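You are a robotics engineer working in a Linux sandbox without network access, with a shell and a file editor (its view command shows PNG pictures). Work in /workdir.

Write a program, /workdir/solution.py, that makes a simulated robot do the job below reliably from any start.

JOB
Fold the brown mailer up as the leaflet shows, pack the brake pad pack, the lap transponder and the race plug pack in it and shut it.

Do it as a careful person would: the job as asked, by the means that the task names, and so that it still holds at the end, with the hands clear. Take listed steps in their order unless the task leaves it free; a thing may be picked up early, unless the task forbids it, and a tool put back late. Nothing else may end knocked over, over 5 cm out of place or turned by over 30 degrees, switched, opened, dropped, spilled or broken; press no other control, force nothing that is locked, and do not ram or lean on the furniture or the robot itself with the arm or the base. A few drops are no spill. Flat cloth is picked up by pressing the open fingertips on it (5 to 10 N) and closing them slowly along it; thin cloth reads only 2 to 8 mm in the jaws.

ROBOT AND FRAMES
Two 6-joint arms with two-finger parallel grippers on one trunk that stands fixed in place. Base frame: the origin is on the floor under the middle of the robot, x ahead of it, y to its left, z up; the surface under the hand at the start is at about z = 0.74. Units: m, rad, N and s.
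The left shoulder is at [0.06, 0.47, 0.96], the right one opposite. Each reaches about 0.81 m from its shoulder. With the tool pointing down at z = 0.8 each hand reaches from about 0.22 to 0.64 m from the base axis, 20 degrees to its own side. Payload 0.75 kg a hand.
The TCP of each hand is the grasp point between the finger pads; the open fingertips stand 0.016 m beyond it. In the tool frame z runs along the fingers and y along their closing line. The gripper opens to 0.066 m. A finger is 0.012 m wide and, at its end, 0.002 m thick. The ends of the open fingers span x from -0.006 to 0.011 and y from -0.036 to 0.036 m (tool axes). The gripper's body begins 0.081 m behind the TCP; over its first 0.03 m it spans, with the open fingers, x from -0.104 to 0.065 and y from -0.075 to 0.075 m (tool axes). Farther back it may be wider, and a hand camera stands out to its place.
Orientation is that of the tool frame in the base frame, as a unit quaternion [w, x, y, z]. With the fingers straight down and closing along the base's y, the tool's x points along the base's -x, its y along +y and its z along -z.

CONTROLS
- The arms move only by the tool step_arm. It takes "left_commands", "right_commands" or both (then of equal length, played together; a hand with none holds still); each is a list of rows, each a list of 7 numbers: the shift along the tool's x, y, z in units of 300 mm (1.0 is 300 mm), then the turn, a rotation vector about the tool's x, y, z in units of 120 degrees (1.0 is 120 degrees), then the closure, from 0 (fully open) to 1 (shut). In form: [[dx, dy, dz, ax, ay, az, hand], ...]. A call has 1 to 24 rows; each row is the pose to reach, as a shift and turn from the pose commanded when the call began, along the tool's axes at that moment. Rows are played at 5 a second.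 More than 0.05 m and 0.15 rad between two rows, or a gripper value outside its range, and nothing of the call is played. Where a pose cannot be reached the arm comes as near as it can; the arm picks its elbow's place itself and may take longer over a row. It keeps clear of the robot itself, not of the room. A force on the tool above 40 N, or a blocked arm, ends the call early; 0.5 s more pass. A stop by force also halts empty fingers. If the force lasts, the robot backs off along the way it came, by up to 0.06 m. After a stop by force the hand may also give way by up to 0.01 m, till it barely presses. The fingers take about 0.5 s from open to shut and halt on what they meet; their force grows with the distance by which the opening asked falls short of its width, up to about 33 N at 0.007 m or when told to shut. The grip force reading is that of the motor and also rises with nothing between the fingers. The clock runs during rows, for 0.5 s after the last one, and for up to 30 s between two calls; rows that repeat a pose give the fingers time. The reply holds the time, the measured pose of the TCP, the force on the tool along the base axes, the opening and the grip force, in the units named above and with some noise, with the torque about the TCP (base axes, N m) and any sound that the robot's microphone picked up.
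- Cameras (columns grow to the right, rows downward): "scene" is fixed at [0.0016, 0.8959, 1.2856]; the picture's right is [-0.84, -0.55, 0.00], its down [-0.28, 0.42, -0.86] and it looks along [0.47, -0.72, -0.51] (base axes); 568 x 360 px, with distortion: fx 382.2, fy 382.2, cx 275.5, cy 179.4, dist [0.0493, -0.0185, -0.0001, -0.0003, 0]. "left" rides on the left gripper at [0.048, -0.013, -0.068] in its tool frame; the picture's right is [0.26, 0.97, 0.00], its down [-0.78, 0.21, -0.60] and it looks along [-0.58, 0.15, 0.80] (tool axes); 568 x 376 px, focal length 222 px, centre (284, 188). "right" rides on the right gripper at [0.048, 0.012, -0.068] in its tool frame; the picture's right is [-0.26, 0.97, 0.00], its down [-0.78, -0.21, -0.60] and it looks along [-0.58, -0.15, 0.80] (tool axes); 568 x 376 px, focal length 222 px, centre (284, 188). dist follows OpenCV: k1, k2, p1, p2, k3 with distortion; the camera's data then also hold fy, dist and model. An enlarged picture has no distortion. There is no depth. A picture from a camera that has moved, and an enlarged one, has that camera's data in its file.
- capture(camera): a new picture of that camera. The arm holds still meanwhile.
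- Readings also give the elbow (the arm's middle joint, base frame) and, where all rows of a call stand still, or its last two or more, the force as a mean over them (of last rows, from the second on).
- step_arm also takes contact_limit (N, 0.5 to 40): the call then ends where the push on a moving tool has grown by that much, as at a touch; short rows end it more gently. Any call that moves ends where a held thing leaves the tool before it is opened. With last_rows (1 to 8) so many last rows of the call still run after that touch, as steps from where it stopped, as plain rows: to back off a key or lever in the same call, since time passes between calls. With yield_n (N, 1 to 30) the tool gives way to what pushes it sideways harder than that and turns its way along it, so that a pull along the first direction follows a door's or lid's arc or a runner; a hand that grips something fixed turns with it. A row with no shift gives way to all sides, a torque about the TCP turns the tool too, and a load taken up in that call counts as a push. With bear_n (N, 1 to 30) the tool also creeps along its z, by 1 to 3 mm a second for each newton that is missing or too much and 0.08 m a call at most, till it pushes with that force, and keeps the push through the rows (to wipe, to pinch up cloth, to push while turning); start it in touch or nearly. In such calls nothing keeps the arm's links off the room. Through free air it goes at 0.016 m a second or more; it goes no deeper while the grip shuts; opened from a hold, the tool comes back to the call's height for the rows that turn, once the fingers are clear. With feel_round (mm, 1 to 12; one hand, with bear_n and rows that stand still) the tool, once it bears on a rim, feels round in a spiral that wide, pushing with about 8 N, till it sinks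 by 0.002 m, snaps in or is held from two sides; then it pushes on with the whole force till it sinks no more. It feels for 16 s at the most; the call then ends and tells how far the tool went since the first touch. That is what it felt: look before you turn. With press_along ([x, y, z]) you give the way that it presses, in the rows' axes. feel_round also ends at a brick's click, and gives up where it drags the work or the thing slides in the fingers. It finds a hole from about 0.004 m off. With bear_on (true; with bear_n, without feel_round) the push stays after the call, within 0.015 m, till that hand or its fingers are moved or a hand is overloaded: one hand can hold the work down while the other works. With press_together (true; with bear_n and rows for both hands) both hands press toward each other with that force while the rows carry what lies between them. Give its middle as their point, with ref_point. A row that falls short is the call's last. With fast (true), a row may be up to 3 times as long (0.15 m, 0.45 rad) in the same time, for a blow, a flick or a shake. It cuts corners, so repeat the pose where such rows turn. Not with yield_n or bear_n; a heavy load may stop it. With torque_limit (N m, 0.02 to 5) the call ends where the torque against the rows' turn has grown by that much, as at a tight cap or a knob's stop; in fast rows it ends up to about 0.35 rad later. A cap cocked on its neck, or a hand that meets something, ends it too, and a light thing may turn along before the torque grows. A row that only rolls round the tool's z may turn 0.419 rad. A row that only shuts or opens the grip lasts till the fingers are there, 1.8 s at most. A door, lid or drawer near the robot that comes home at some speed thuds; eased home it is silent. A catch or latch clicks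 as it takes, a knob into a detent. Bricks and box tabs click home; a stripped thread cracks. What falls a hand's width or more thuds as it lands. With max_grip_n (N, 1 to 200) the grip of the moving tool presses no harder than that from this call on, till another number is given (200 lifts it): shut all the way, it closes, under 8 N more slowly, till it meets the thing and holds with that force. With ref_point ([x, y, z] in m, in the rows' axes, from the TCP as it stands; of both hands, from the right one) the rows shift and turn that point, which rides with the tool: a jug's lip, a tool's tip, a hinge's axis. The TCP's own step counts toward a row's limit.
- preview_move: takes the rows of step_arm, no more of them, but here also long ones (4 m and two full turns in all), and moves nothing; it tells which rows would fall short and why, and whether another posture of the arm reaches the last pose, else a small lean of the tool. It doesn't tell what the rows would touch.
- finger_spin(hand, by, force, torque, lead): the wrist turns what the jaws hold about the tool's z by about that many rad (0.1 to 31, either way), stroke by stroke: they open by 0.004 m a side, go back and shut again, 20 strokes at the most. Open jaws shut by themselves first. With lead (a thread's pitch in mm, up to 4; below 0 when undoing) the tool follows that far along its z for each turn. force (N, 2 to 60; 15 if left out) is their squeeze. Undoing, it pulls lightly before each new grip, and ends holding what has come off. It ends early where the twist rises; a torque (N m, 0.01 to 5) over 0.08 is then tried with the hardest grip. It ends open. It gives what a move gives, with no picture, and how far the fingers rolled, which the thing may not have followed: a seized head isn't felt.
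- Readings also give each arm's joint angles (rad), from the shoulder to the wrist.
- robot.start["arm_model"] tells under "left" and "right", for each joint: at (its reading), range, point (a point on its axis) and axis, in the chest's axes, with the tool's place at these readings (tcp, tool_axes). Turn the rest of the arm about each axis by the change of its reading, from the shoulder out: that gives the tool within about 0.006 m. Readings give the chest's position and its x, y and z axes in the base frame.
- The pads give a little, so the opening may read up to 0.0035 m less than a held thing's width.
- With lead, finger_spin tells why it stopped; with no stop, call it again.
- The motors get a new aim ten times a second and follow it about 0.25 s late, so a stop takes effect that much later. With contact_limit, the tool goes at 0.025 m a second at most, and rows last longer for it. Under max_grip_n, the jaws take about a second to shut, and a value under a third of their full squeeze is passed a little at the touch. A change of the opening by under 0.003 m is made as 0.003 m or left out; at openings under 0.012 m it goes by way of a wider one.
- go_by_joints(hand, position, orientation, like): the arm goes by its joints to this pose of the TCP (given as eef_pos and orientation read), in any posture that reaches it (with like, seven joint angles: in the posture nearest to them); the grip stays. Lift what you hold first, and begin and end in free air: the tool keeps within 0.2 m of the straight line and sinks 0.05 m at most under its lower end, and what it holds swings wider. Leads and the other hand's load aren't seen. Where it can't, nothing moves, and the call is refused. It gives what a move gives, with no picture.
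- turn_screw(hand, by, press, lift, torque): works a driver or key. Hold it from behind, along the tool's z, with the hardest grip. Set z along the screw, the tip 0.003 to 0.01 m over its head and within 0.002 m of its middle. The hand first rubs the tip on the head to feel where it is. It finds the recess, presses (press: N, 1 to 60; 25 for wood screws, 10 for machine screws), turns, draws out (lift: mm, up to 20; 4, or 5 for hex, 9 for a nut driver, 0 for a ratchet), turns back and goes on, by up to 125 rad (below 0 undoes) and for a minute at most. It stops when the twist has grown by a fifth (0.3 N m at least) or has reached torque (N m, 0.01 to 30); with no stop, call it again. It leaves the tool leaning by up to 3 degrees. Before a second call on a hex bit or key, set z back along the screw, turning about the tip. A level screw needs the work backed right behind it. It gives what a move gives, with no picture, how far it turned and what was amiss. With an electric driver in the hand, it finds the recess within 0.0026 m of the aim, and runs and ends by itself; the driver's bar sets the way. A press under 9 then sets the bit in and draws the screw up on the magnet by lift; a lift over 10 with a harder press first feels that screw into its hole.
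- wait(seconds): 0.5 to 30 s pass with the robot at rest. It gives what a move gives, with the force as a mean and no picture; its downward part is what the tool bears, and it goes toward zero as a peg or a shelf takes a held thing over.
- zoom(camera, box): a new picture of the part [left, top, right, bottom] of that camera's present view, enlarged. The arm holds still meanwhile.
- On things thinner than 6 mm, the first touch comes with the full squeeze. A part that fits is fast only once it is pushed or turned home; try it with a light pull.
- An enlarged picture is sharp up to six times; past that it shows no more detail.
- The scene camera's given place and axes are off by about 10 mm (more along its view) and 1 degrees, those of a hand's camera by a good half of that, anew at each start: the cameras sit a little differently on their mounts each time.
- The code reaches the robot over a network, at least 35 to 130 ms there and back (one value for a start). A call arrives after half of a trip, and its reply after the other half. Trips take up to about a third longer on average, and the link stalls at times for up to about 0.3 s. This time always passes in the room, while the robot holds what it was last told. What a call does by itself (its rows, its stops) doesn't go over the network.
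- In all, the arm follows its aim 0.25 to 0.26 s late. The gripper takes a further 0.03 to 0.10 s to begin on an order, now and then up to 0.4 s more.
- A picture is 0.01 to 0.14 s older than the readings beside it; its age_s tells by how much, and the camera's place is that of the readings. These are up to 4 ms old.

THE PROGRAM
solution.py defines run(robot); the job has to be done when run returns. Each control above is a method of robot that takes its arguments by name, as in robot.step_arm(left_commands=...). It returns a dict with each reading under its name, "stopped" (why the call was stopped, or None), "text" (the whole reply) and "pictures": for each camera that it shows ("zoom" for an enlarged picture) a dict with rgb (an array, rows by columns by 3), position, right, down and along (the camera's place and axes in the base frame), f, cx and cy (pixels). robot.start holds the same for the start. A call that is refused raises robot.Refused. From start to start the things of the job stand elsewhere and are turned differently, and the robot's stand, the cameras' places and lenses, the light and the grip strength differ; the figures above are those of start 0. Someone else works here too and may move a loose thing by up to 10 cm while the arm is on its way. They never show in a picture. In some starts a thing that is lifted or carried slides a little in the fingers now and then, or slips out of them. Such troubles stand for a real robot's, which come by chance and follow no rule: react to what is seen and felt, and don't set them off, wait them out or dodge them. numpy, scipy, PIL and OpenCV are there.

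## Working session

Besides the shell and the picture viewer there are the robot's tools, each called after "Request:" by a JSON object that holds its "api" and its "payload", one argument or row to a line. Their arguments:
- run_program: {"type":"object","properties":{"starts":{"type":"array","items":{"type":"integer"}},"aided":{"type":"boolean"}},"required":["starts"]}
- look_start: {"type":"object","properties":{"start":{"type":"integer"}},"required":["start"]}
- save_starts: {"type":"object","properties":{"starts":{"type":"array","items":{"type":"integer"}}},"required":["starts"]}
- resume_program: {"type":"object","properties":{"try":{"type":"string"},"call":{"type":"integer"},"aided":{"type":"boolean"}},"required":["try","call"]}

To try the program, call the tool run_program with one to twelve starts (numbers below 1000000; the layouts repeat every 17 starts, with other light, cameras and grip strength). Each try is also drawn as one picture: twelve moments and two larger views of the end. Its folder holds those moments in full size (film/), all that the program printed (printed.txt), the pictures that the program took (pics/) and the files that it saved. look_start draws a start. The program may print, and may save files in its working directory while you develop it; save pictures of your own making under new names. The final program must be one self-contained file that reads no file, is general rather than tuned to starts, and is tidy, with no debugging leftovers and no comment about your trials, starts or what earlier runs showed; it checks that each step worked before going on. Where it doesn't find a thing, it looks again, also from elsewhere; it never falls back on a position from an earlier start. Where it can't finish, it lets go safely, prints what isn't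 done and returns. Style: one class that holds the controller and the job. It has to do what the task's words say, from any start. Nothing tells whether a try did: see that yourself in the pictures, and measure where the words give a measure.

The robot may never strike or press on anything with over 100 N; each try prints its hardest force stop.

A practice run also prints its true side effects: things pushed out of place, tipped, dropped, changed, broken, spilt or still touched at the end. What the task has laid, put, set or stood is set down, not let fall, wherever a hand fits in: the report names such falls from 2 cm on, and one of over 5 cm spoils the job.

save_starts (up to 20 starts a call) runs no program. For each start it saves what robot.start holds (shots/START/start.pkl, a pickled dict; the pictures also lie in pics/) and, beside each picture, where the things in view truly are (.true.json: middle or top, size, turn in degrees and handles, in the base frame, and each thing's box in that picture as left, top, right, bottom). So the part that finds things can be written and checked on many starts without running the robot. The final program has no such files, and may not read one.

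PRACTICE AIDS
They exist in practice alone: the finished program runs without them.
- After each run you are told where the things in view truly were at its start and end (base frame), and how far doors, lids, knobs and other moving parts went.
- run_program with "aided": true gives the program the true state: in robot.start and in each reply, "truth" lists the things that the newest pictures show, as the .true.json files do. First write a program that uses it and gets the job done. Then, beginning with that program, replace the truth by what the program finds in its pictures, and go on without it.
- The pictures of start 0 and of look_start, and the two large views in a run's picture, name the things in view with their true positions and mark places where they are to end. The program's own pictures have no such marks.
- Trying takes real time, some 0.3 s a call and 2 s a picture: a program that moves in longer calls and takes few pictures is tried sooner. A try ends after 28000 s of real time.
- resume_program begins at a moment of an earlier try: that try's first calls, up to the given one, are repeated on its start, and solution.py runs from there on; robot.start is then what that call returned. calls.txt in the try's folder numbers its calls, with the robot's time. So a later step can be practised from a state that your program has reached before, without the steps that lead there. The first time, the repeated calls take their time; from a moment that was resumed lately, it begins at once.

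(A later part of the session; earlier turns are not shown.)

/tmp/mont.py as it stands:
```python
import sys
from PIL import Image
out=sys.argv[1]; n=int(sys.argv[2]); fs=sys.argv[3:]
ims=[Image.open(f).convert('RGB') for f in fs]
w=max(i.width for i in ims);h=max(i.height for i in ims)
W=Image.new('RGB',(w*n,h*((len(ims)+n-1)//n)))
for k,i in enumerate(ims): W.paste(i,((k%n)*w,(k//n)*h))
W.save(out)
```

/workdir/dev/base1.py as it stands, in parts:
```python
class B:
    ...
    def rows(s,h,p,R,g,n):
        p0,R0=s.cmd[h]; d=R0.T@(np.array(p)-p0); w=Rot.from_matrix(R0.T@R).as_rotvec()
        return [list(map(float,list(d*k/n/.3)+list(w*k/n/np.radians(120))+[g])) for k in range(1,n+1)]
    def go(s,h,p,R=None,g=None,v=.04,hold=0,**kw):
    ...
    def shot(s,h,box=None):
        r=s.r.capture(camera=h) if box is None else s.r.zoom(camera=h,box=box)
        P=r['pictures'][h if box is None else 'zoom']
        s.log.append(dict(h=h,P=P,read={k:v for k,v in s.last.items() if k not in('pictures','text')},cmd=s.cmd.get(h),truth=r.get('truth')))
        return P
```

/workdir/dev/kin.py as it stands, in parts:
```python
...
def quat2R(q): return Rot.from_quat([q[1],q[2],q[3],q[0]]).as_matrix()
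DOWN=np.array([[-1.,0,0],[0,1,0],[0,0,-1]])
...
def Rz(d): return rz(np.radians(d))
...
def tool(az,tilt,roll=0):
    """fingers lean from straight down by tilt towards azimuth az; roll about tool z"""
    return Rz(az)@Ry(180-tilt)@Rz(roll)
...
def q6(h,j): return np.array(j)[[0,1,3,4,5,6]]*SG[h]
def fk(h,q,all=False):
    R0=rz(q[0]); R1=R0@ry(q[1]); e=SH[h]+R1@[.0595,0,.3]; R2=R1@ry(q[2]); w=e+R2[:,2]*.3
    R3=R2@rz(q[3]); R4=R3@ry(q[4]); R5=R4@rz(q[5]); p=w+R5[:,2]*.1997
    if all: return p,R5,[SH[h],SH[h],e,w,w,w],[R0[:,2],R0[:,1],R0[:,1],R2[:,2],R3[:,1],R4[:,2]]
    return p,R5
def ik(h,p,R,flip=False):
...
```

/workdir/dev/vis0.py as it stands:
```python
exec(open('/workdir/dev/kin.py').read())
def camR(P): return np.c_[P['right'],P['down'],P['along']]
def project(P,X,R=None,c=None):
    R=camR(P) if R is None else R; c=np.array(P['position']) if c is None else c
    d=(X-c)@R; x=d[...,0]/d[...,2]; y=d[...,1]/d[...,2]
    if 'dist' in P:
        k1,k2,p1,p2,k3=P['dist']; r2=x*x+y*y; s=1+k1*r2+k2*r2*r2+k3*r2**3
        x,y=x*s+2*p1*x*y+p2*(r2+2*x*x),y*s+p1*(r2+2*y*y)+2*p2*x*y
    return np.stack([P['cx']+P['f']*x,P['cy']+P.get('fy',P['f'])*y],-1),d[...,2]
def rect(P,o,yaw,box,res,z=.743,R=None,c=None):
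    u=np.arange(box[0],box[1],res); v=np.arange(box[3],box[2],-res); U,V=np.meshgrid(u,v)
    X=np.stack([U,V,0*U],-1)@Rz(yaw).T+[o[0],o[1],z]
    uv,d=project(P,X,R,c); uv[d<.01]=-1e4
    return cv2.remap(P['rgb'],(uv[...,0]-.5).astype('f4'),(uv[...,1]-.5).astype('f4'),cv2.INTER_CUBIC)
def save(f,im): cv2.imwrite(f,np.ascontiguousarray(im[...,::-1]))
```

View /tmp/a.png

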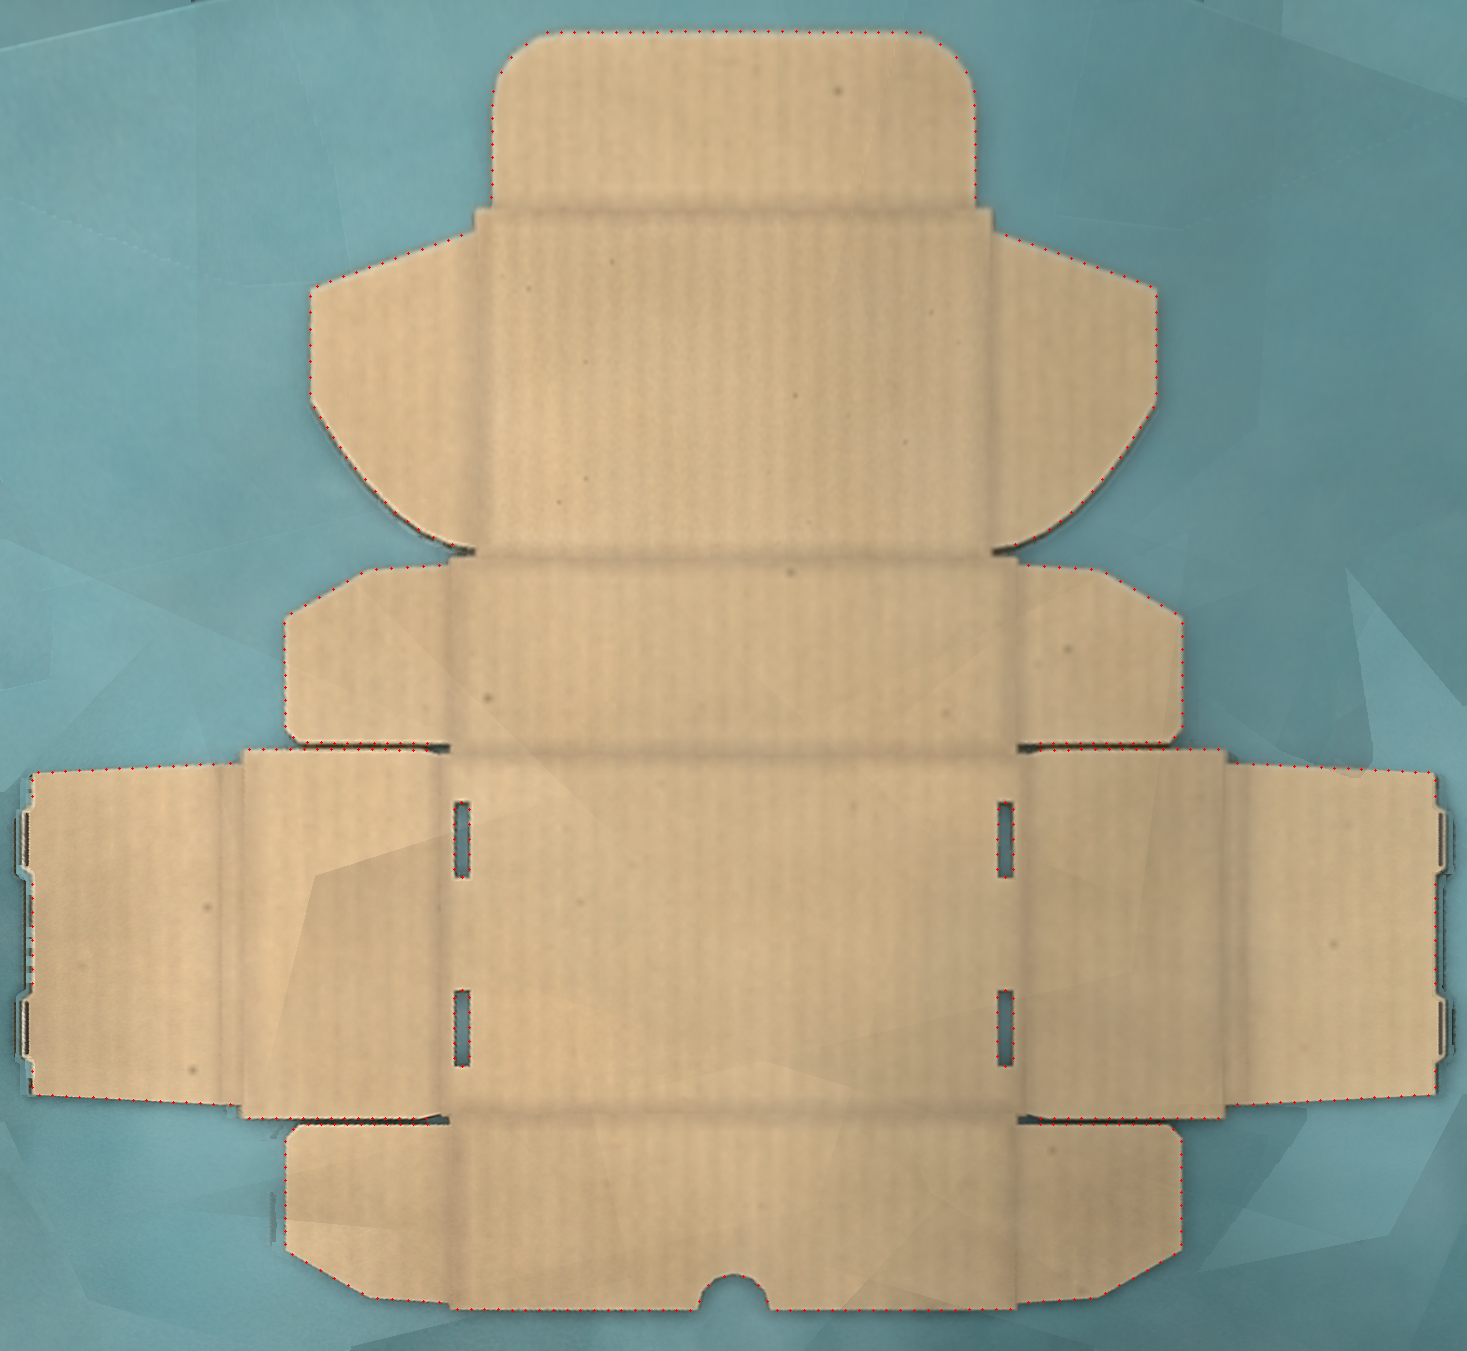

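```bash
cd /workdir && cat > dev/cal0.py <<'EOF'
exec(open('/workdir/dev/vis0.py').read())
from scipy.optimize import least_squares
L=pickle.load(open('runs/004_start5/log.pkl','rb')); V,CH,X=pickle.load(open('/tmp/ba.pkl','rb'))
O=np.array([.361,.004,.7428]); RB=Rz(-90.35)
def grav(h,q):
    p,R,pt,ax=fk(h,q,True); e,w=pt[2],pt[3]
    ms=[(.8,(pt[1]+e)/2,1),(.6,(e+w)/2,2),(.8,w+(p-w)*.45,5)]
    return np.array([sum(m*np.cross(c-pt[j],[0,0,-9.81])@ax[j] for m,c,l in ms if l>=j) for j in range(6)])
for h in('left','right'):
    D=[]
    for i,x in X:
        l=L[i]
        if l['h']!=h: continue
        P=l['P']; r=l['read']; p=np.array(r[h+'_eef_pos']);R=quat2R(r[h+'_orientation']); q=q6(h,r[h+'_joint angles'])
        Rc=Rot.from_matrix(camR(P)).as_matrix()
        if D and abs(D[-1][0]-q).max()<.01: continue
        D.append((q,R.T@(P['position']-p),R.T@Rc,P['position']+RB@x[3:],RB@Rot.from_rotvec(x[:3]).as_matrix()@RB.T@Rc,P['position'],Rc,grav(h,q),r[h+'_force']))
    tc=np.mean([d[1] for d in D],0); Rm=Rot.from_matrix([d[2] for d in D]).mean().as_matrix(); print(h,tc,Rm.T.round(4).tolist(),np.std([d[1] for d in D],0))
    def f(x,pr=1):
        out=[]
        for q,_,_,ct,Rt,c0,R0,g,F in D:
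            p,R=fk(h,q); p2,R2=fk(h,q+x[6:12]+x[12:18]*g*.01)
            dp=p2+R2@(tc+x[:3])-(p+R@tc)+x[18:21]; dR=R2@Rot.from_rotvec(x[3:6]).as_matrix()@R.T
            out+=list((c0+dp-ct)*1000)+list(Rot.from_matrix(dR@R0@Rt.T).as_rotvec()*200)
        return np.r_[out,x[:3]/.005*.3,x[3:6]/.01*.3,x[6:12]/.03*.3,x[12:18]/2*.3,x[18:21]/.0005*.3]
    x=least_squares(f,np.zeros(21)).x
    print('mount',x[:3]*1000,np.degrees(x[3:6]),'\noff',np.degrees(x[6:12]),'\nsag',x[12:18],x[18:]*1000)
    r=f(x)[:6*len(D)].reshape(-1,6); r[:,3:]*=57.3/200
    for a,d in zip(r,D): print(a.round(2),d[0].round(2),d[8])
EOF
python3 dev/cal0.py
```

```text
left [ 0.0472 -0.0124 -0.0682] [[0.2554, 0.9668, -0.0006], [-0.7759, 0.2046, -0.5967], [-0.5768, 0.1529, 0.8024]] [0.0002 0.0002 0.0002]
mount [ 8.1798 -7.6761 -3.6613] [ 0.1792 -0.4439  0.1867] 
off [ 0.1735 -0.0352 -0.2545  0.0339  1.2769  1.1419] 
sag [ 0.      0.0221  0.0739  0.0534 -0.0936 -0.    ] [ 1.7475 -1.3781 -0.7581]
[-0.05  0.26 -0.    0.    0.01  0.04] [-0.99  0.17  1.79 -0.06  0.58  0.1 ] [6.5, -9.9, -0.8]
[ 0.41 -0.43  0.74  0.06  0.13  0.02] [-1.    0.51  1.14  0.    1.49 -0.99] [-7.2, 10.5, -2.4]
[-0.28 -0.22 -0.04  0.05 -0.04  0.01] [-0.99  0.21  1.92 -0.03  0.68  0.08] [6.1, -9.5, -1.1]
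[ 0.06 -0.05 -0.28  0.01 -0.03  0.01] [-1.06  0.34  1.94  0.01  0.33 -0.01] [-0.4, -0.5, 3.6]
[ 0.   -0.27  0.04  0.05 -0.   -0.01] [-0.57  0.32  2.08 -1.13  0.64  1.91] [-4.9, 4.3, 3.1]
[-0.25 -0.06 -0.04  0.08 -0.1   0.07] [-0.76  0.46  1.82 -1.01  0.58  3.05] [-7.5, 7.0, 2.8]
[ 0.09 -0.19  0.13 -0.04  0.    0.03] [-0.76  0.46  1.82 -1.01  0.58 -0.08] [0.0, 0.3, 1.6]
[ 0.26 -0.48 -0.07  0.07 -0.04  0.07] [-1.07  0.41  1.84 -0.01  0.44 -1.69] [1.2, -0.1, -7.2]
[-0.01  0.14 -0.51 -0.1  -0.05  0.01] [-0.73  0.4   1.67 -0.05  0.62 -0.02] [-3.7, 4.0, -2.8]
[ 0.18 -0.51 -0.1   0.18 -0.06  0.02] [-0.73  0.4   1.66 -0.05  0.62 -2.11] [-2.5, 1.8, 0.6]
[-0.6  -0.13  0.05  0.08 -0.06  0.05] [-1.24  0.35  1.7   0.51  1.06 -1.58] [3.8, -10.2, -1.3]
[-0.24 -0.01  0.5   0.02 -0.    0.01] [-1.25  0.29  2.26  1.52  0.49 -2.2 ] [-0.1, -2.7, 1.4]
[-0.44  0.19  0.11  0.02 -0.03  0.07] [-0.66  0.33  1.99 -0.26  0.77  0.98] [-7.0, 5.9, 2.0]
[-0.22 -0.07 -0.03  0.01 -0.07  0.05] [-0.48  0.35  2.22 -1.01  0.57  1.86] [0.7, 0.4, 3.8]
[ 0.44  2.33 -0.23 -0.28  0.08 -0.1 ] [-0.29 -0.36  2.12 -0.04  1.46 -0.37] [1.4, -1.0, -4.8]
right [ 0.0487  0.0126 -0.0689] [[-0.2573, 0.9663, -0.0002], [-0.7751, -0.2065, -0.5972], [-0.5771, -0.1535, 0.8021]] [0.0002 0.0002 0.0002]
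mount [-2.3068  0.6695  0.0204] [-0.2241  0.074   0.2649] 
off [ 0.2197 -0.5452  0.3746  0.6123 -2.3075  2.5109] 
sag [ 0.      0.0519 -0.0227  0.7962  0.4374  0.    ] [-5.1503 -0.0617 -0.9736]
[-0.11 -0.13 -0.41  0.09  0.02  0.01] [ 0.98  0.16  1.8   0.05  0.58 -0.09] [-5.7, -8.3, -0.3]
[ 0.51  0.56  0.99 -0.   -0.02  0.02] [ 1.    0.51  1.13 -0.    1.5   1.  ] [-8.4, -12.2, -3.8]
[ 0.31 -0.66 -0.14  0.03 -0.    0.04] [ 0.99  0.21  1.92  0.02  0.68 -0.08] [6.8, 9.7, -2.1]
[ 0.4  -1.03 -0.08  0.07  0.03  0.09] [ 1.05  0.34  1.94 -0.02  0.34  0.02] [0.4, 0.5, 4.1]
[ 0.05  0.23  0.11 -0.11  0.06  0.05] [ 0.57  0.32  2.07  1.12  0.64 -1.91] [-1.8, -1.0, 2.0]
[-0.32  0.09 -0.6   0.02  0.12  0.01] [ 0.76  0.46  1.82  1.    0.58 -3.07] [-6.9, -6.5, 2.9]
[ 0.26  0.23  0.14 -0.09  0.11  0.08] [0.76 0.46 1.82 0.99 0.58 0.08] [-2.9, -3.7, 2.2]
[ 0.16 -0.43  0.17 -0.03  0.09  0.01] [1.06 0.41 1.84 0.   0.43 1.68] [-0.8, -1.8, -6.0]
[ 0.17  0.65 -0.5   0.16 -0.02  0.06] [0.74 0.4  1.66 0.04 0.61 0.02] [-5.1, -3.9, -2.7]
[ 0.61  1.12 -0.13 -0.    0.18  0.02] [0.74 0.41 1.66 0.04 0.62 2.09] [-2.3, -1.7, -1.0]
[-0.09 -0.73  0.04  0.16 -0.03  0.06] [ 1.25  0.35  1.7  -0.52  1.05  1.58] [2.2, 4.1, -1.9]
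[-0.32  0.    0.2  -0.   -0.19  0.01] [ 0.66  0.33  1.98  0.24  0.77 -0.99] [-7.4, -5.0, 0.5]
[ 0.22  0.11  0.54 -0.09 -0.01  0.02] [ 0.48  0.35  2.2   1.    0.57 -1.86] [2.0, 0.8, 5.2]
```

```bash
cd /workdir && cat dev/kin.py dev/base1.py > solution.py; cat >> solution.py <<'EOF'
def run(robot):
    b=B(robot)
    b.go('right',[.3,-.40,1.05],DOWN)
    for h,sg in(('left',1),('right',-1)):
        b.go(h,[.30,.03*sg,.84],tool(-20*sg,0,0),hold=1)
        for g in (0,.5,1):
            b.go(h,b.cmd[h][0],g=g,hold=5)
            print(b.last[h+'_gripper_width'])
            b.shot(h)
            b.shot(h,[180,110,400,256] if sg>0 else [168,110,388,256])
        b.go(h,[.3,.40*sg,1.0],DOWN)
    P=robot.start['pictures']['scene']
    def zoom(X,half):
        d=np.array(X)-P['position']; z=d@P['along']; u=P['cx']+P['f']*d@P['right']/z; v=P['cy']+P['f']*d@P['down']/z
        h=half*P['f']/z
        b.shot('scene',[int(u-1.5*h),int(v-h),int(u+1.5*h),int(v+h)])
    X=np.array([.36,.3,.86]); a=X-P['position']; a/=np.linalg.norm(a); r=np.cross([0,0,1],a); r/=np.linalg.norm(r); z=np.cross(r,a); z*=-np.sign(z[2])
    for y,g in((r,0),(r,1),(a,1),(-a,0)):
        R=np.c_[np.cross(y,z),y,z]
        print(ik('left',X,R))
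        b.go('left',X,R,g=g,hold=3)
        zoom(X-z*.04,.075)
    pickle.dump(b.log,open('log.pkl','wb'))
EOF
```

```text
(no output)
```

Request:
{"api": "run_program", "payload": {
  "starts": [5]
}}

```text
start 5: the program crashed; ended at 33 s after 30 calls; force stops 0; side effects: none; picture: runs/005_start5/film.png
truly, at the start (base frame, m): brown mailer middle [0.361, 0.004, 0.741], turned -90.0 degrees; brake pad pack middle [0.498, 0.306, 0.748], turned 74.0 degrees; brown mailer inside top [0.365, 0.004, 0.743], turned -90.0 degrees; lap transponder middle [0.56, -0.348, 0.749], turned 84.0 degrees; race plug pack middle [0.412, -0.36, 0.751], turned 53.0 degrees; brown mailer left outer wall middle [0.362, 0.122, 0.741], turned to -0.0 degrees (shut 90.0, open 0.0); brown mailer left front ear middle [0.28, 0.113, 0.741], turned to -0.0 degrees (shut 90.0, open 0.0); brown mailer front wall middle [0.278, 0.005, 0.741], turned to 0.0 degrees (shut 90.0, open 0.0); brown mailer left wall top middle [0.363, 0.155, 0.741], turned to 0.0 degrees (shut 90.0, open 0.0); brown mailer left back ear middle [0.444, 0.112, 0.741], turned to 0.0 degrees (shut 90.0, open 0.0); brown mailer back wall middle [0.445, 0.003, 0.741], turned to -0.0 degrees (shut 90.0, open 0.0); brown mailer left inner wall middle [0.363, 0.187, 0.741], turned to 0.0 degrees (shut 90.0, open 0.0); brown mailer right outer wall middle [0.361, -0.114, 0.741], turned to -0.0 degrees (shut 90.0, open 0.0); brown mailer right front ear middle [0.279, -0.104, 0.741], turned to -0.0 degrees (shut 90.0, open 0.0); brown mailer left lid wing middle [0.528, 0.101, 0.741], turned to 0.0 degrees (shut 90.0, open 0.0); brown mailer lid middle [0.527, 0.003, 0.741], turned to -0.0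 degrees (shut 90.0, open 0.0)
truly, at the end (base frame, m): brown mailer middle [0.361, 0.004, 0.741], turned -90.0 degrees; brake pad pack middle [0.498, 0.306, 0.748], turned 74.0 degrees; brown mailer inside top [0.365, 0.004, 0.743], turned -90.0 degrees; lap transponder middle [0.56, -0.348, 0.749], turned 84.0 degrees; race plug pack middle [0.412, -0.36, 0.751], turned 53.0 degrees; brown mailer left inner wall middle [0.363, 0.187, 0.741], turned to 0.0 degrees (shut 90.0, open 0.0); brown mailer left wall top middle [0.363, 0.155, 0.741], turned to 0.0 degrees (shut 90.0, open 0.0); brown mailer left outer wall middle [0.362, 0.122, 0.741], turned to -0.0 degrees (shut 90.0, open 0.0); brown mailer left front ear middle [0.28, 0.113, 0.741], turned to -0.0 degrees (shut 90.0, open 0.0); brown mailer left back ear middle [0.444, 0.112, 0.741], turned to 0.0 degrees (shut 90.0, open 0.0); brown mailer left lid wing middle [0.528, 0.101, 0.741], turned to 0.0 degrees (shut 90.0, open 0.0); brown mailer front wall middle [0.278, 0.005, 0.741], turned to 0.0 degrees (shut 90.0, open 0.0); brown mailer back wall middle [0.445, 0.003, 0.741], turned to -0.0 degrees (shut 90.0, open 0.0); brown mailer right inner wall middle [0.36, -0.179, 0.741], turned to 0.0 degrees (shut 90.0, open 0.0); brown mailer lid middle [0.527, 0.003, 0.741], turned to -0.0 degrees (shut 90.0, open 0.0); brown mailer right wall top middle [0.36, -0.147, 0.741], turned to 0.0 degrees (shut 90.0, open 0.0)
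truly, parts that move: brown mailer left outer wall turns from 90 (shut) to 0 (open) degrees: -0 at the start, -0 to -0 on the way, -0 at the end; brown mailer left front ear turns from 90 (shut) to 0 (open) degrees: -0 at the start, -0 to -0 on the way, -0 at the end; brown mailer front wall turns from 90 (shut) to 0 (open) degrees: 0 at the start, 0 to 0 on the way, 0 at the end; brown mailer left wall top turns from 90 (shut) to 0 (open) degrees: 0 at the start, 0 to 0 on the way, 0 at the end; brown mailer left back ear turns from 90 (shut) to 0 (open) degrees: 0 at the start, 0 to 0 on the way, 0 at the end; brown mailer back wall turns from 90 (shut) to 0 (open) degrees: -0 at the start, -0 to -0 on the way, -0 at the end; brown mailer left inner wall turns from 90 (shut) to 0 (open) degrees: 0 at the start, 0 to 0 on the way, 0 at the end; brown mailer right outer wall turns from 90 (shut) to 0 (open) degrees: -0 at the start, -0 to -0 on the way, -0 at the end
right cmd [ 0.3  -0.4   1.05] err [ 1.5  1.5 -0.8] rot [ 0.2 -0.1  0. ] F [8.0, 1.7, 1.6] None t 2.0
left cmd [0.3  0.03 0.84] err [ 2.7 -3.4  8.5] rot [-0.8 -0.6  0.3] F [1.1, -1.1, 3.7] None t 3.7
left cmd [0.3  0.03 0.84] err [ 2.7 -3.4  8.5] rot [-0.8 -0.6  0.3] F [0.1, -0.1, 3.2] None t 5.5
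0.066
left cmd [0.3  0.03 0.84] err [ 2.4 -2.8  7.5] rot [-0.7 -0.5  0.3] F [-0.4, -0.5, 2.8] None t 7.6
0.033
left cmd [0.3  0.03 0.84] err [ 2.3 -2.8  7.3] rot [-0.7 -0.5  0.3] F [-2.0, 3.6, 1.1] None t 9.8
0.0
left cmd [0.3 0.4 1. ] err [ 3.3 -0.6 -3. ] rot [-0.9 -0.2  0.2] F [7.2, -1.8, 0.9] None t 12.7
right cmd [ 0.3  -0.03  0.84] err [ 1.5 -0.1  0.3] rot [ 0.  -0.2 -0.1] F [-6.4, -12.3, -0.4] None t 15.7
right cmd [ 0.3  -0.03  0.84] err [ 1.6 -0.1  0.3] rot [ 0.  -0.2 -0.1] F [-7.0, -12.0, 1.6] None t 17.5
0.066
right cmd [ 0.3  -0.03  0.84] err [ 1.6 -0.1 -0.2] rot [ 0.  -0.2 -0.1] F [-6.6, -11.5, 0.4] None t 19.6
0.033
right cmd [ 0.3  -0.03  0.84] err [ 1.6 -0.2 -0.2] rot [ 0.  -0.2 -0.1] F [-4.4, -8.5, 1.6] None t 21.8
0.0
right cmd [ 0.3 -0.4  1. ] err [ 2.5  3.  -2.2] rot [0.3 0.3 0.1] F [5.7, 0.6, -0.7] None t 24.7
[-0.6578  0.5656  1.5994  0.2478  1.6316  0.3227]
left cmd [0.36 0.3  0.86] err [-1.5 -0.6  0.5] rot [-0.9 -0.3  0.3] F [-8.1, 5.0, 1.4] None t 27.7
[-0.6578  0.5656  1.5994  0.2478  1.6316  0.3227]
left cmd [0.36 0.3  0.86] err [-1.7 -0.4  0.7] rot [-0.8 -0.1  0.3] F [-6.6, 4.9, 2.3] None t 29.6
[-0.6578  0.5656  1.5994  0.2478  1.6316  1.8935]
left cmd [0.36 0.3  0.86] err [ 0.1 -1.   1.4] rot [-0.4 -0.4  0.5] F [-1.4, 1.4, 1.8] None t 33.2
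[-0.6578  0.5656  1.5994  0.2478  1.6316 -1.2481]
Traceback (most recent call last):
  File "solution.py", line 76, in run
    b.go('left',X,R,g=g,hold=3)
    ~~~~^^^^^^^^^^^^^^^^^^^^^^^
  File "solution.py", line 46, in go
    s.last=s.r.step_arm(**{h+'_commands':rows},**kw)
           ~~~~~~~~~~~~^^^^^^^^^^^^^^^^^^^^^^^^^^^^^
Refused: the rows must be a list of 1 to 24 entries
```

```bash
cd /workdir && ls runs/005_start5/pics/*.png | tr '\n' ' '; python3 /tmp/mont.py /tmp/a.png 3 $(ls runs/005_start5/pics/*zoom.png); python3 -c "
import cv2,numpy as np
a=cv2.imread('/tmp/a.png'); cv2.imwrite('/tmp/a.png',(255*(a/255.)**.6).astype('u1'))"; cat runs/005_start5/pics/00[5-6]_*.json
```

```text
runs/005_start5/pics/000_left.png runs/005_start5/pics/000_right.png runs/005_start5/pics/000_scene.png runs/005_start5/pics/005_left.png runs/005_start5/pics/006_zoom.png runs/005_start5/pics/008_left.png runs/005_start5/pics/009_zoom.png runs/005_start5/pics/011_left.png runs/005_start5/pics/012_zoom.png runs/005_start5/pics/017_right.png runs/005_start5/pics/018_zoom.png runs/005_start5/pics/021_right.png runs/005_start5/pics/022_zoom.png runs/005_start5/pics/024_right.png runs/005_start5/pics/025_zoom.png runs/005_start5/pics/029_zoom.png runs/005_start5/pics/031_zoom.png runs/005_start5/pics/034_zoom.png {"position": [0.2532, 0.0316, 0.916], "right": [0.0853, 0.9963, -0.0107], "down": [0.7933, -0.0614, 0.6058], "along": [0.6028, -0.0601, -0.7956], "f": 221.8, "cx": 284.0, "cy": 188.0, "age_s": 0.035}{"position": [0.2532, 0.0316, 0.916], "right": [0.0853, 0.9963, -0.0107], "down": [0.7933, -0.0614, 0.6058], "along": [0.6028, -0.0601, -0.7956], "f": 571.2, "cx": 268.5, "cy": 200.9, "age_s": 0.049}
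```

View /tmp/a.png

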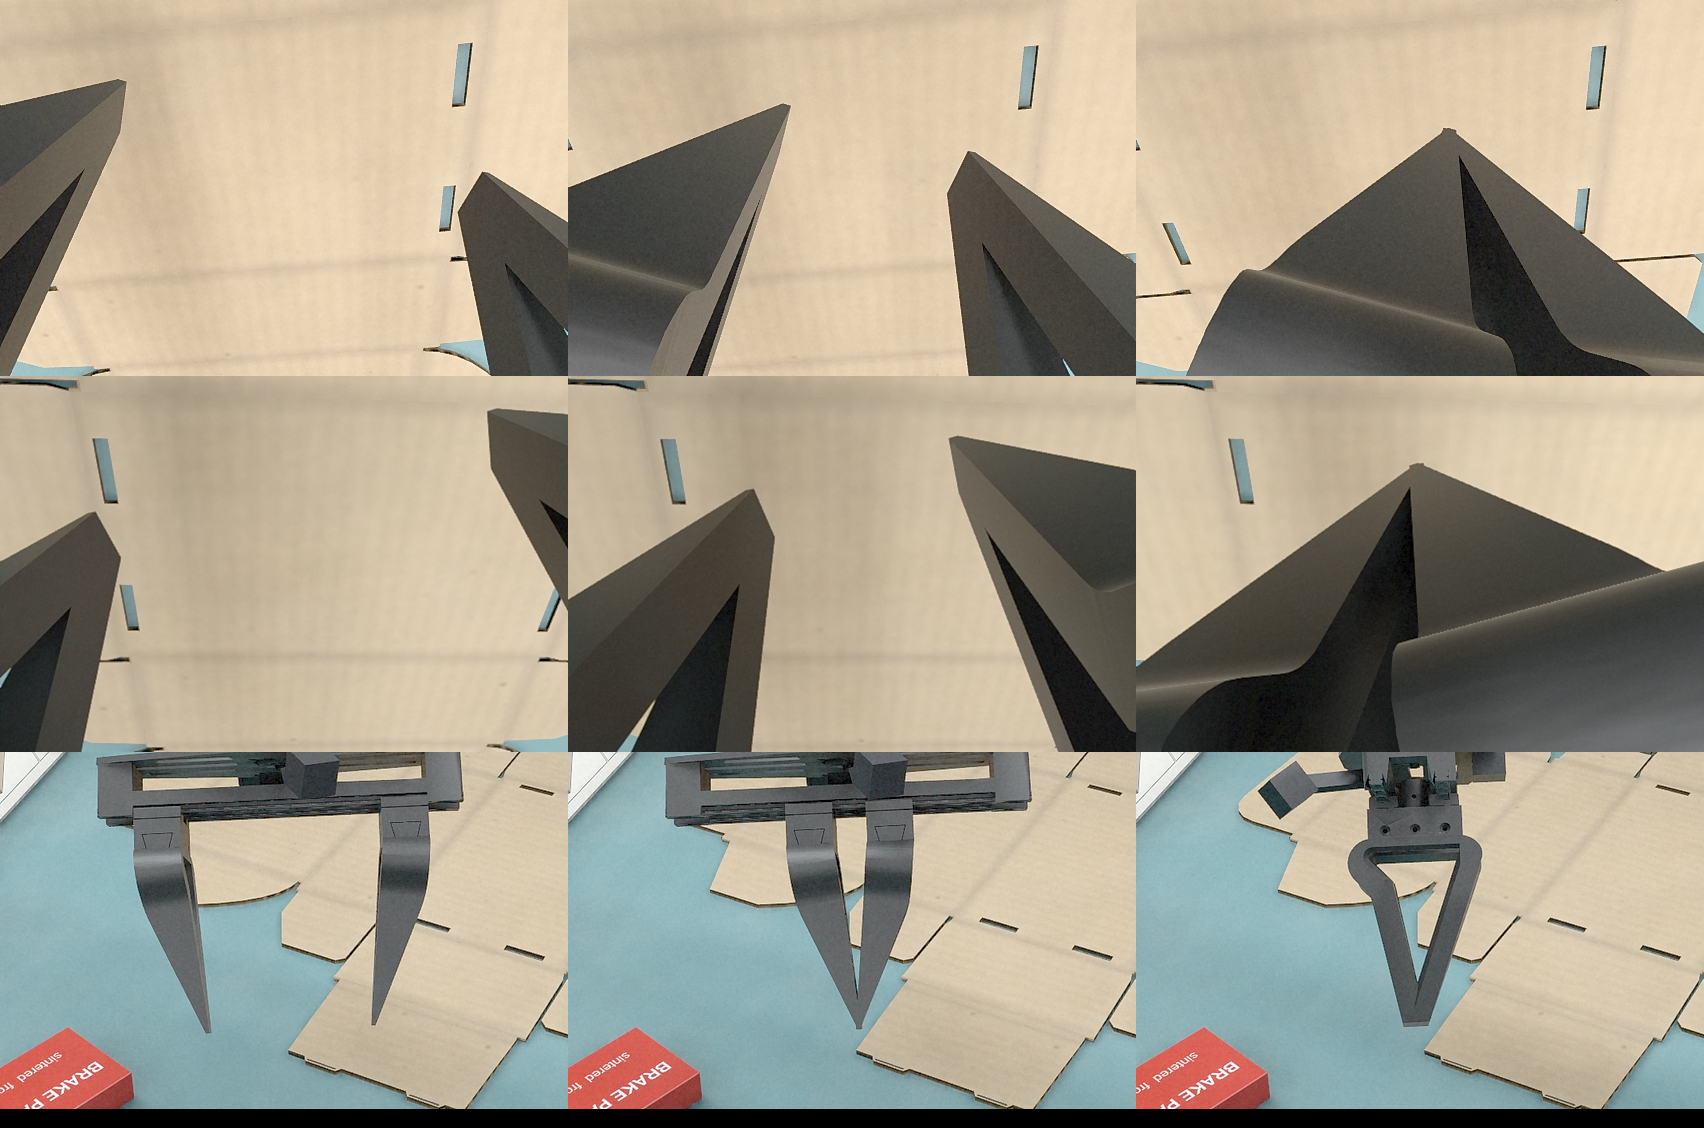

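```bash
cd /workdir && cat > dev/fing0.py <<'EOF'
exec(open('/workdir/dev/vis0.py').read())
from scipy.optimize import least_squares
from scipy.ndimage import map_coordinates
def load(f):
    P=json.load(open(f+'.json')); P['rgb']=cv2.imread(f+'.png')[...,::-1].copy(); return P
RM={'left':np.array([[0.2554, 0.9668, -0.0006], [-0.7759, 0.2046, -0.5967], [-0.5768, 0.1529, 0.8024]]).T,'right':np.array([[-0.2573, 0.9663, -0.0002], [-0.7751, -0.2065, -0.5972], [-0.5771, -0.1535, 0.8021]]).T}
TC={'left':np.array([ 0.0472,-0.0124,-0.0682])+np.array([8.18,-7.68,-3.66])/1e3,'right':np.array([ 0.0487,0.0126,-0.0689])+np.array([-2.3,.67,0])/1e3}
RE={'left':[ 0.1792,-0.4439,0.1867],'right':[-0.2241,0.074,0.2649]}
# shape: xa,xb,e,thick, slopes near(dx,dy outer), far(dx,dy inner)
def lines(s,w,sg):
    xa,xb,e,t,nx,ny,fx,fy=s; y=w/2+e
    A=np.array([xa,y,.016]);B=np.array([xb,y,.016]);C=A+[0,t,0]
    out=[(C+np.array([nx,ny,-1])*.002,C+np.array([nx,ny,-1])*.028),(B+np.array([fx,fy,-1])*.002,B+np.array([fx,fy,-1])*.03),(A*.85+B*.15,A*.15+B*.85)]
    return [(a*[1,sg,1],b*[1,sg,1]) for a,b in out]
data=[]
for h,fs in(('left',('006','009')),('right',('018','022'))):
    for f,w in zip(fs,(.066,.033)): data.append((h,w,load(f'runs/005_start5/pics/{f}_zoom')))
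def cam(x,h):
    k=8+(0 if h=='left' else 6); return Rot.from_rotvec(x[k:k+3]+np.radians(RE[h])).as_matrix()@Rot.from_matrix(RM[h]).as_matrix(),TC[h]+x[k+3:k+6]
x=np.r_[.0085,-.0035,-.0003,.0015,.3,.5,-.3,.14,np.zeros(12)]
def samples(x,h,w,P):
    R,c=cam(x,h); o=[]
    for sg in(1,-1):
        for a,b in lines(x[:8],w,sg): o.append(project(P,a+np.linspace(0,1,12)[:,None]*(b-a),R,c)[0])
    return np.array(o)
for W in (30,20,10,5,3,2):
    M=[]
    for h,w,P in data:
        S=samples(x,h,w,P); t=S[:,-1]-S[:,0]; n=np.c_[t[:,1],-t[:,0]]; n/=np.linalg.norm(n,axis=1)[:,None]; n=np.repeat(n,12,0); S=S.reshape(-1,2)
        s=np.arange(-W,W+.01,.25); Q=S[:,None]+s[None,:,None]*n[:,None]
        pr=map_coordinates(cv2.GaussianBlur(P['rgb'][...,1].astype('f4'),(0,0),.8),[Q[...,1]-.5,Q[...,0]-.5],order=1,cval=np.nan)
        g=np.nan_to_num(abs(pr[:,4:]-pr[:,:-4])); j=g.argmax(1); M.append((S+n*s[j+2][:,None],n,g.max(1)>25))
    def f(x): return np.concatenate([(((samples(x,h,w,P).reshape(-1,2)-m[0])*m[1]).sum(1))[m[2]] for (h,w,P),m in zip(data,M)]+[x[8:11]*300,x[14:17]*300,[((x[0]+x[1])/2-.0025)*1e5]])
    x=least_squares(f,x,loss='cauchy',f_scale=W/4,x_scale=.001).x
print(x[:4]*1000,x[4:8]);print(np.degrees(x[8:11]),x[11:14]*1000,np.degrees(x[14:17]),x[17:]*1000,np.median(abs(f(x))))
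ims=[]
for h,w,P in data:
    im=P['rgb'].copy()
    for p in samples(x,h,w,P).reshape(-1,2): cv2.circle(im,(int(p[0]),int(p[1])),1,(255,0,0),-1)
    ims.append(im)
save('/tmp/a.png',np.vstack([np.hstack(ims[:2]),np.hstack(ims[2:])]))
EOF
python3 dev/fing0.py
```

```text
[ 7.4802 -2.4802 -0.1015  1.902 ] [ 0.1963  0.4463 -0.3531  0.0984]
[-0.0197  0.0156 -1.1033] [-1.208  -1.0103 -0.2725] [-0.0103 -0.0156  0.1157] [-0.6298  0.0786 -0.2352] 0.21110669769028179
```

View /tmp/a.png

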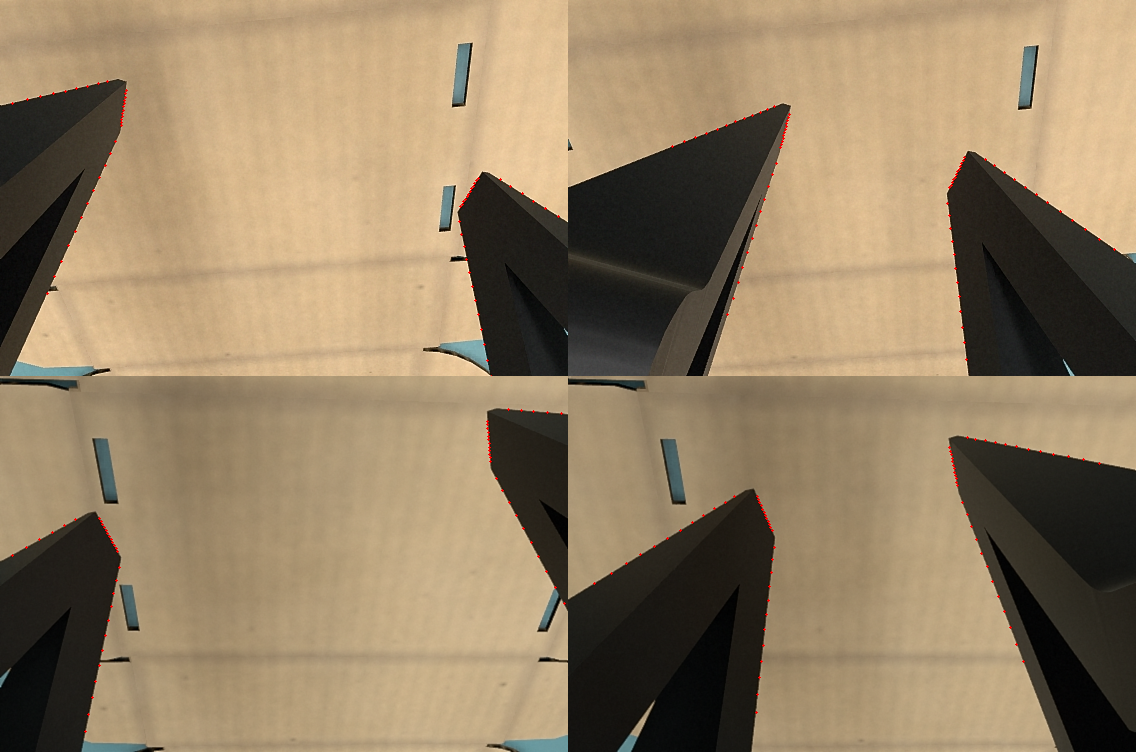

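```bash
cd /workdir && cat dev/kin.py dev/base1.py > solution.py; cat >> solution.py <<'EOF'
def run(robot):
    b=B(robot); rng=np.random.default_rng(0); log=[]
    import builtins
    q={'left':np.array([-.7,.25,2.0,0.2,.5,0]),'right':np.array([.7,.25,2.0,-0.2,.5,0])}
    for h in q: b.go(h,*fk(h,q[h]))
    base={h:q[h].copy() for h in q}
    for k in range(110):
        a={}
        sc=[.06,.06,.02,.008][k%4]
        n=2
        for h in q:
            q[h]=q[h]+rng.normal(size=6)*sc*np.array([1,.6,.6,2,1.5,2])-(q[h]-base[h])*.25*(sc>.05)
            p,R=fk(h,q[h]); n=max(n,int(np.ceil(np.linalg.norm(p-b.cmd[h][0])/.02)),int(np.ceil(Rot.from_matrix(R.T@b.cmd[h][1]).magnitude()/.08)))
        for h in q:
            p,R=fk(h,q[h]); a[h+'_commands']=b.rows(h,p,R,1,n); a[h+'_commands']+=a[h+'_commands'][-1:]*2; b.cmd[h]=(p,R)
        r=robot.step_arm(**a)
        log.append(({h:q[h].copy() for h in q},{k:v for k,v in r.items() if k not in('pictures','truth')}))
    pickle.dump(log,open('log.pkl','wb'))
EOF
```

```text
(no output)
```

Request:
{"api": "run_program", "payload": {
  "starts": [5],
  "aided": true
}}

```text
start 5: the program ran to its end; ended at 175 s after 112 calls; force stops 0; side effects: none; picture: runs/006_start5/film.png
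truly, at the start (base frame, m): brown mailer middle [0.361, 0.004, 0.741], turned -90.0 degrees; brake pad pack middle [0.498, 0.306, 0.748], turned 74.0 degrees; brown mailer inside top [0.365, 0.004, 0.743], turned -90.0 degrees; lap transponder middle [0.56, -0.348, 0.749], turned 84.0 degrees; race plug pack middle [0.412, -0.36, 0.751], turned 53.0 degrees; brown mailer left outer wall middle [0.362, 0.122, 0.741], turned to -0.0 degrees (shut 90.0, open 0.0); brown mailer left front ear middle [0.28, 0.113, 0.741], turned to -0.0 degrees (shut 90.0, open 0.0); brown mailer front wall middle [0.278, 0.005, 0.741], turned to 0.0 degrees (shut 90.0, open 0.0); brown mailer left wall top middle [0.363, 0.155, 0.741], turned to 0.0 degrees (shut 90.0, open 0.0); brown mailer left back ear middle [0.444, 0.112, 0.741], turned to 0.0 degrees (shut 90.0, open 0.0); brown mailer back wall middle [0.445, 0.003, 0.741], turned to -0.0 degrees (shut 90.0, open 0.0); brown mailer left inner wall middle [0.363, 0.187, 0.741], turned to 0.0 degrees (shut 90.0, open 0.0); brown mailer right outer wall middle [0.361, -0.114, 0.741], turned to -0.0 degrees (shut 90.0, open 0.0); brown mailer right front ear middle [0.279, -0.104, 0.741], turned to -0.0 degrees (shut 90.0, open 0.0); brown mailer left lid wing middle [0.528, 0.101, 0.741], turned to 0.0 degrees (shut 90.0, open 0.0); brown mailer lid middle [0.527, 0.003, 0.741], turned to -0.0 degrees (shut 90.0, open 0.0)
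truly, at the end (base frame, m): brown mailer middle [0.361, 0.004, 0.741], turned -90.0 degrees; brake pad pack middle [0.498, 0.306, 0.748], turned 74.0 degrees; brown mailer inside top [0.365, 0.004, 0.743], turned -90.0 degrees; lap transponder middle [0.56, -0.348, 0.749], turned 84.0 degrees; race plug pack middle [0.412, -0.36, 0.751], turned 53.0 degrees; brown mailer left inner wall middle [0.363, 0.187, 0.741], turned to 0.0 degrees (shut 90.0, open 0.0); brown mailer left wall top middle [0.363, 0.155, 0.741], turned to 0.0 degrees (shut 90.0, open 0.0); brown mailer left outer wall middle [0.362, 0.122, 0.741], turned to -0.0 degrees (shut 90.0, open 0.0); brown mailer left front ear middle [0.28, 0.113, 0.741], turned to -0.0 degrees (shut 90.0, open 0.0); brown mailer left back ear middle [0.444, 0.112, 0.741], turned to 0.0 degrees (shut 90.0, open 0.0); brown mailer right inner wall middle [0.36, -0.179, 0.741], turned to 0.0 degrees (shut 90.0, open 0.0); brown mailer right wall top middle [0.36, -0.147, 0.741], turned to 0.0 degrees (shut 90.0, open 0.0); brown mailer right back ear middle [0.443, -0.105, 0.741], turned to 0.0 degrees (shut 90.0, open 0.0); brown mailer right outer wall middle [0.361, -0.114, 0.741], turned to -0.0 degrees (shut 90.0, open 0.0); brown mailer left lid wing middle [0.528, 0.101, 0.741], turned to 0.0 degrees (shut 90.0, open 0.0); brown mailer right lid wing middle [0.527, -0.096, 0.741], turned to 0.0 degrees (shut 90.0, open 0.0)
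truly, parts that move: brown mailer left outer wall turns from 90 (shut) to 0 (open) degrees: -0 at the start, -0 to -0 on the way, -0 at the end; brown mailer left front ear turns from 90 (shut) to 0 (open) degrees: -0 at the start, -0 to -0 on the way, -0 at the end; brown mailer front wall turns from 90 (shut) to 0 (open) degrees: 0 at the start, 0 to 0 on the way, 0 at the end; brown mailer left wall top turns from 90 (shut) to 0 (open) degrees: 0 at the start, 0 to 0 on the way, 0 at the end; brown mailer left back ear turns from 90 (shut) to 0 (open) degrees: 0 at the start, 0 to 0 on the way, 0 at the end; brown mailer back wall turns from 90 (shut) to 0 (open) degrees: -0 at the start, -0 to -0 on the way, -0 at the end; brown mailer left inner wall turns from 90 (shut) to 0 (open) degrees: 0 at the start, 0 to 0 on the way, 0 at the end; brown mailer right outer wall turns from 90 (shut) to 0 (open) degrees: -0 at the start, -0 to -0 on the way, -0 at the end
left cmd [0.4109 0.1993 0.8643] err [-1.4568 -1.1464 -4.9028] rot [0.2 0.5 0.5] F [7.3, -6.0, -4.9] None t 2.0
right cmd [ 0.4109 -0.1993  0.8643] err [-0.2568  3.0464  6.6972] rot [ 0.5 -0.2 -0.1] F [1.7, 1.5, 4.7] None t 4.1
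```

```bash
cd /workdir; cat > dev/id0.py <<'EOF'
exec(open('/workdir/dev/vis0.py').read())
L=pickle.load(open('runs/006_start5/log.pkl','rb'))
print(L[5][1]['text'])
def jac(h,q):
    p,R,pt,ax=fk(h,q,True); return np.array([np.r_[np.cross(a,p-o),a] for o,a in zip(pt,ax)]).T
im=np.full((600,1500,3),255,'u1')
for hi,h in enumerate(('left','right')):
    qc=np.array([l[0][h] for l in L]); qm=np.array([q6(h,l[1][h+'_joint angles']) for l in L])
    tau=np.array([jac(h,q).T@np.r_[l[1].get(h+'_mean force',l[1][h+'_force']),l[1][h+'_ft_torque']] for q,l in zip(qm,L)])
    e=qm-qc; dq=np.diff(qm,axis=0); dc=np.diff(qc,axis=0)
    for j in range(6):
        up=e[1:,j][dq[:,j]>.01]; dn=e[1:,j][dq[:,j]<-.01]; A=np.polyfit(e[:,j],tau[:,j],1)
        print(h,j,'up %.4f+-%.4f dn %.4f+-%.4f'%(up.mean(),up.std(),dn.mean(),dn.std()),'kp',A,'res %.2f'%np.std(tau[:,j]-np.polyval(A,e[:,j])),'tau up %.2f dn %.2f'%(tau[1:,j][dq[:,j]>.01].mean(),tau[1:,j][dq[:,j]<-.01].mean()))
        ox,oy=125+250*j,150+300*hi; cv2.line(im,(ox-120,oy),(ox+120,oy),(200,200,200));cv2.line(im,(ox,oy-140),(ox,oy+140),(200,200,200))
        for a,b in zip(qc[1:,j]-qm[:-1,j],e[1:,j]): cv2.circle(im,(int(ox+np.clip(a*1500,-120,120)),int(oy-np.clip(b*6000,-140,140))),2,(200,0,0),-1)
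save('/tmp/a.png',im)
EOF
python3 dev/id0.py
```

```text
time: 14.0
left_eef_pos: [0.3836, 0.1869, 0.8506]
left_orientation: [0.178, 0.353, 0.916, -0.07]
left_force: [7.5, -6.6, -6.0]
left_mean force: [7.34, -5.7, -5.5]
left_ft_torque: [-0.16, -0.12, 0.03]
left_gripper_width: 0.0
left_finger_force: 25.9
left_joint angles: [0.714, 0.25, 0.0, 2.053, 0.028, 0.456, -0.045]
left_elbow: [0.1601, 0.384, 1.2359]
right_eef_pos: [0.4005, -0.1715, 0.8325]
right_orientation: [0.224, -0.472, 0.852, -0.005]
right_force: [1.7, 0.0, 2.8]
right_mean force: [1.88, 0.83, 2.42]
right_ft_torque: [0.27, -0.07, -0.03]
right_gripper_width: 0.0
right_finger_force: 23.3
right_joint angles: [0.775, 0.337, 0.0, 2.014, -0.354, 0.377, 0.066]
right_elbow: [0.1709, -0.361, 1.2229]
left joints allow a turn about the tool's z of: [2.967, -3.142]
right joints allow a turn about the tool's z of: [2.967, -3.142]
chest position: [-0.0, 0.0001, 0.9598]
chest axes: [[1.0, 0.0, 0.0], [0.0, 1.0, 0.0], [0.0, 0.0, 1.0]]
left 0 up -0.0011+-0.0021 dn 0.0022+-0.0017 kp [18.0013 -0.0117] res 0.20 tau up -0.08 dn 0.06
left 1 up -0.0105+-0.0018 dn 0.0133+-0.0024 kp [97.9856  0.2672] res 0.73 tau up -0.83 dn 1.38
left 2 up -0.0034+-0.0028 dn 0.0095+-0.0023 kp [269.2619  -0.7283] res 0.78 tau up -1.93 dn 2.08
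left 3 up -0.0111+-0.0073 dn -0.0099+-0.0095 kp [ 0.0286 -0.0085] res 0.07 tau up -0.04 dn 0.02
left 4 up -0.0053+-0.0037 dn 0.0028+-0.0033 kp [36.6567 -0.1093] res 0.87 tau up -0.30 dn -0.12
left 5 up 0.0054+-0.0084 dn 0.0094+-0.0084 kp [ 2.1425 -0.0164] res 0.06 tau up -0.01 dn 0.00
right 0 up -0.0011+-0.0016 dn 0.0039+-0.0021 kp [24.7303 -0.0527] res 0.30 tau up -0.10 dn 0.10
right 1 up -0.0070+-0.0015 dn 0.0166+-0.0018 kp [99.144   0.0632] res 0.85 tau up -0.71 dn 1.57
right 2 up -0.0093+-0.0031 dn 0.0054+-0.0031 kp [246.8591   0.5798] res 0.90 tau up -2.18 dn 2.37
right 3 up 0.0082+-0.0081 dn 0.0122+-0.0078 kp [0.529  0.0148] res 0.13 tau up -0.02 dn 0.05
right 4 up 0.0013+-0.0042 dn 0.0099+-0.0035 kp [29.4439 -0.1986] res 0.97 tau up -0.21 dn 0.18
right 5 up -0.0069+-0.0098 dn -0.0071+-0.0067 kp [1.4103 0.0147] res 0.08 tau up 0.00 dn 0.01
```

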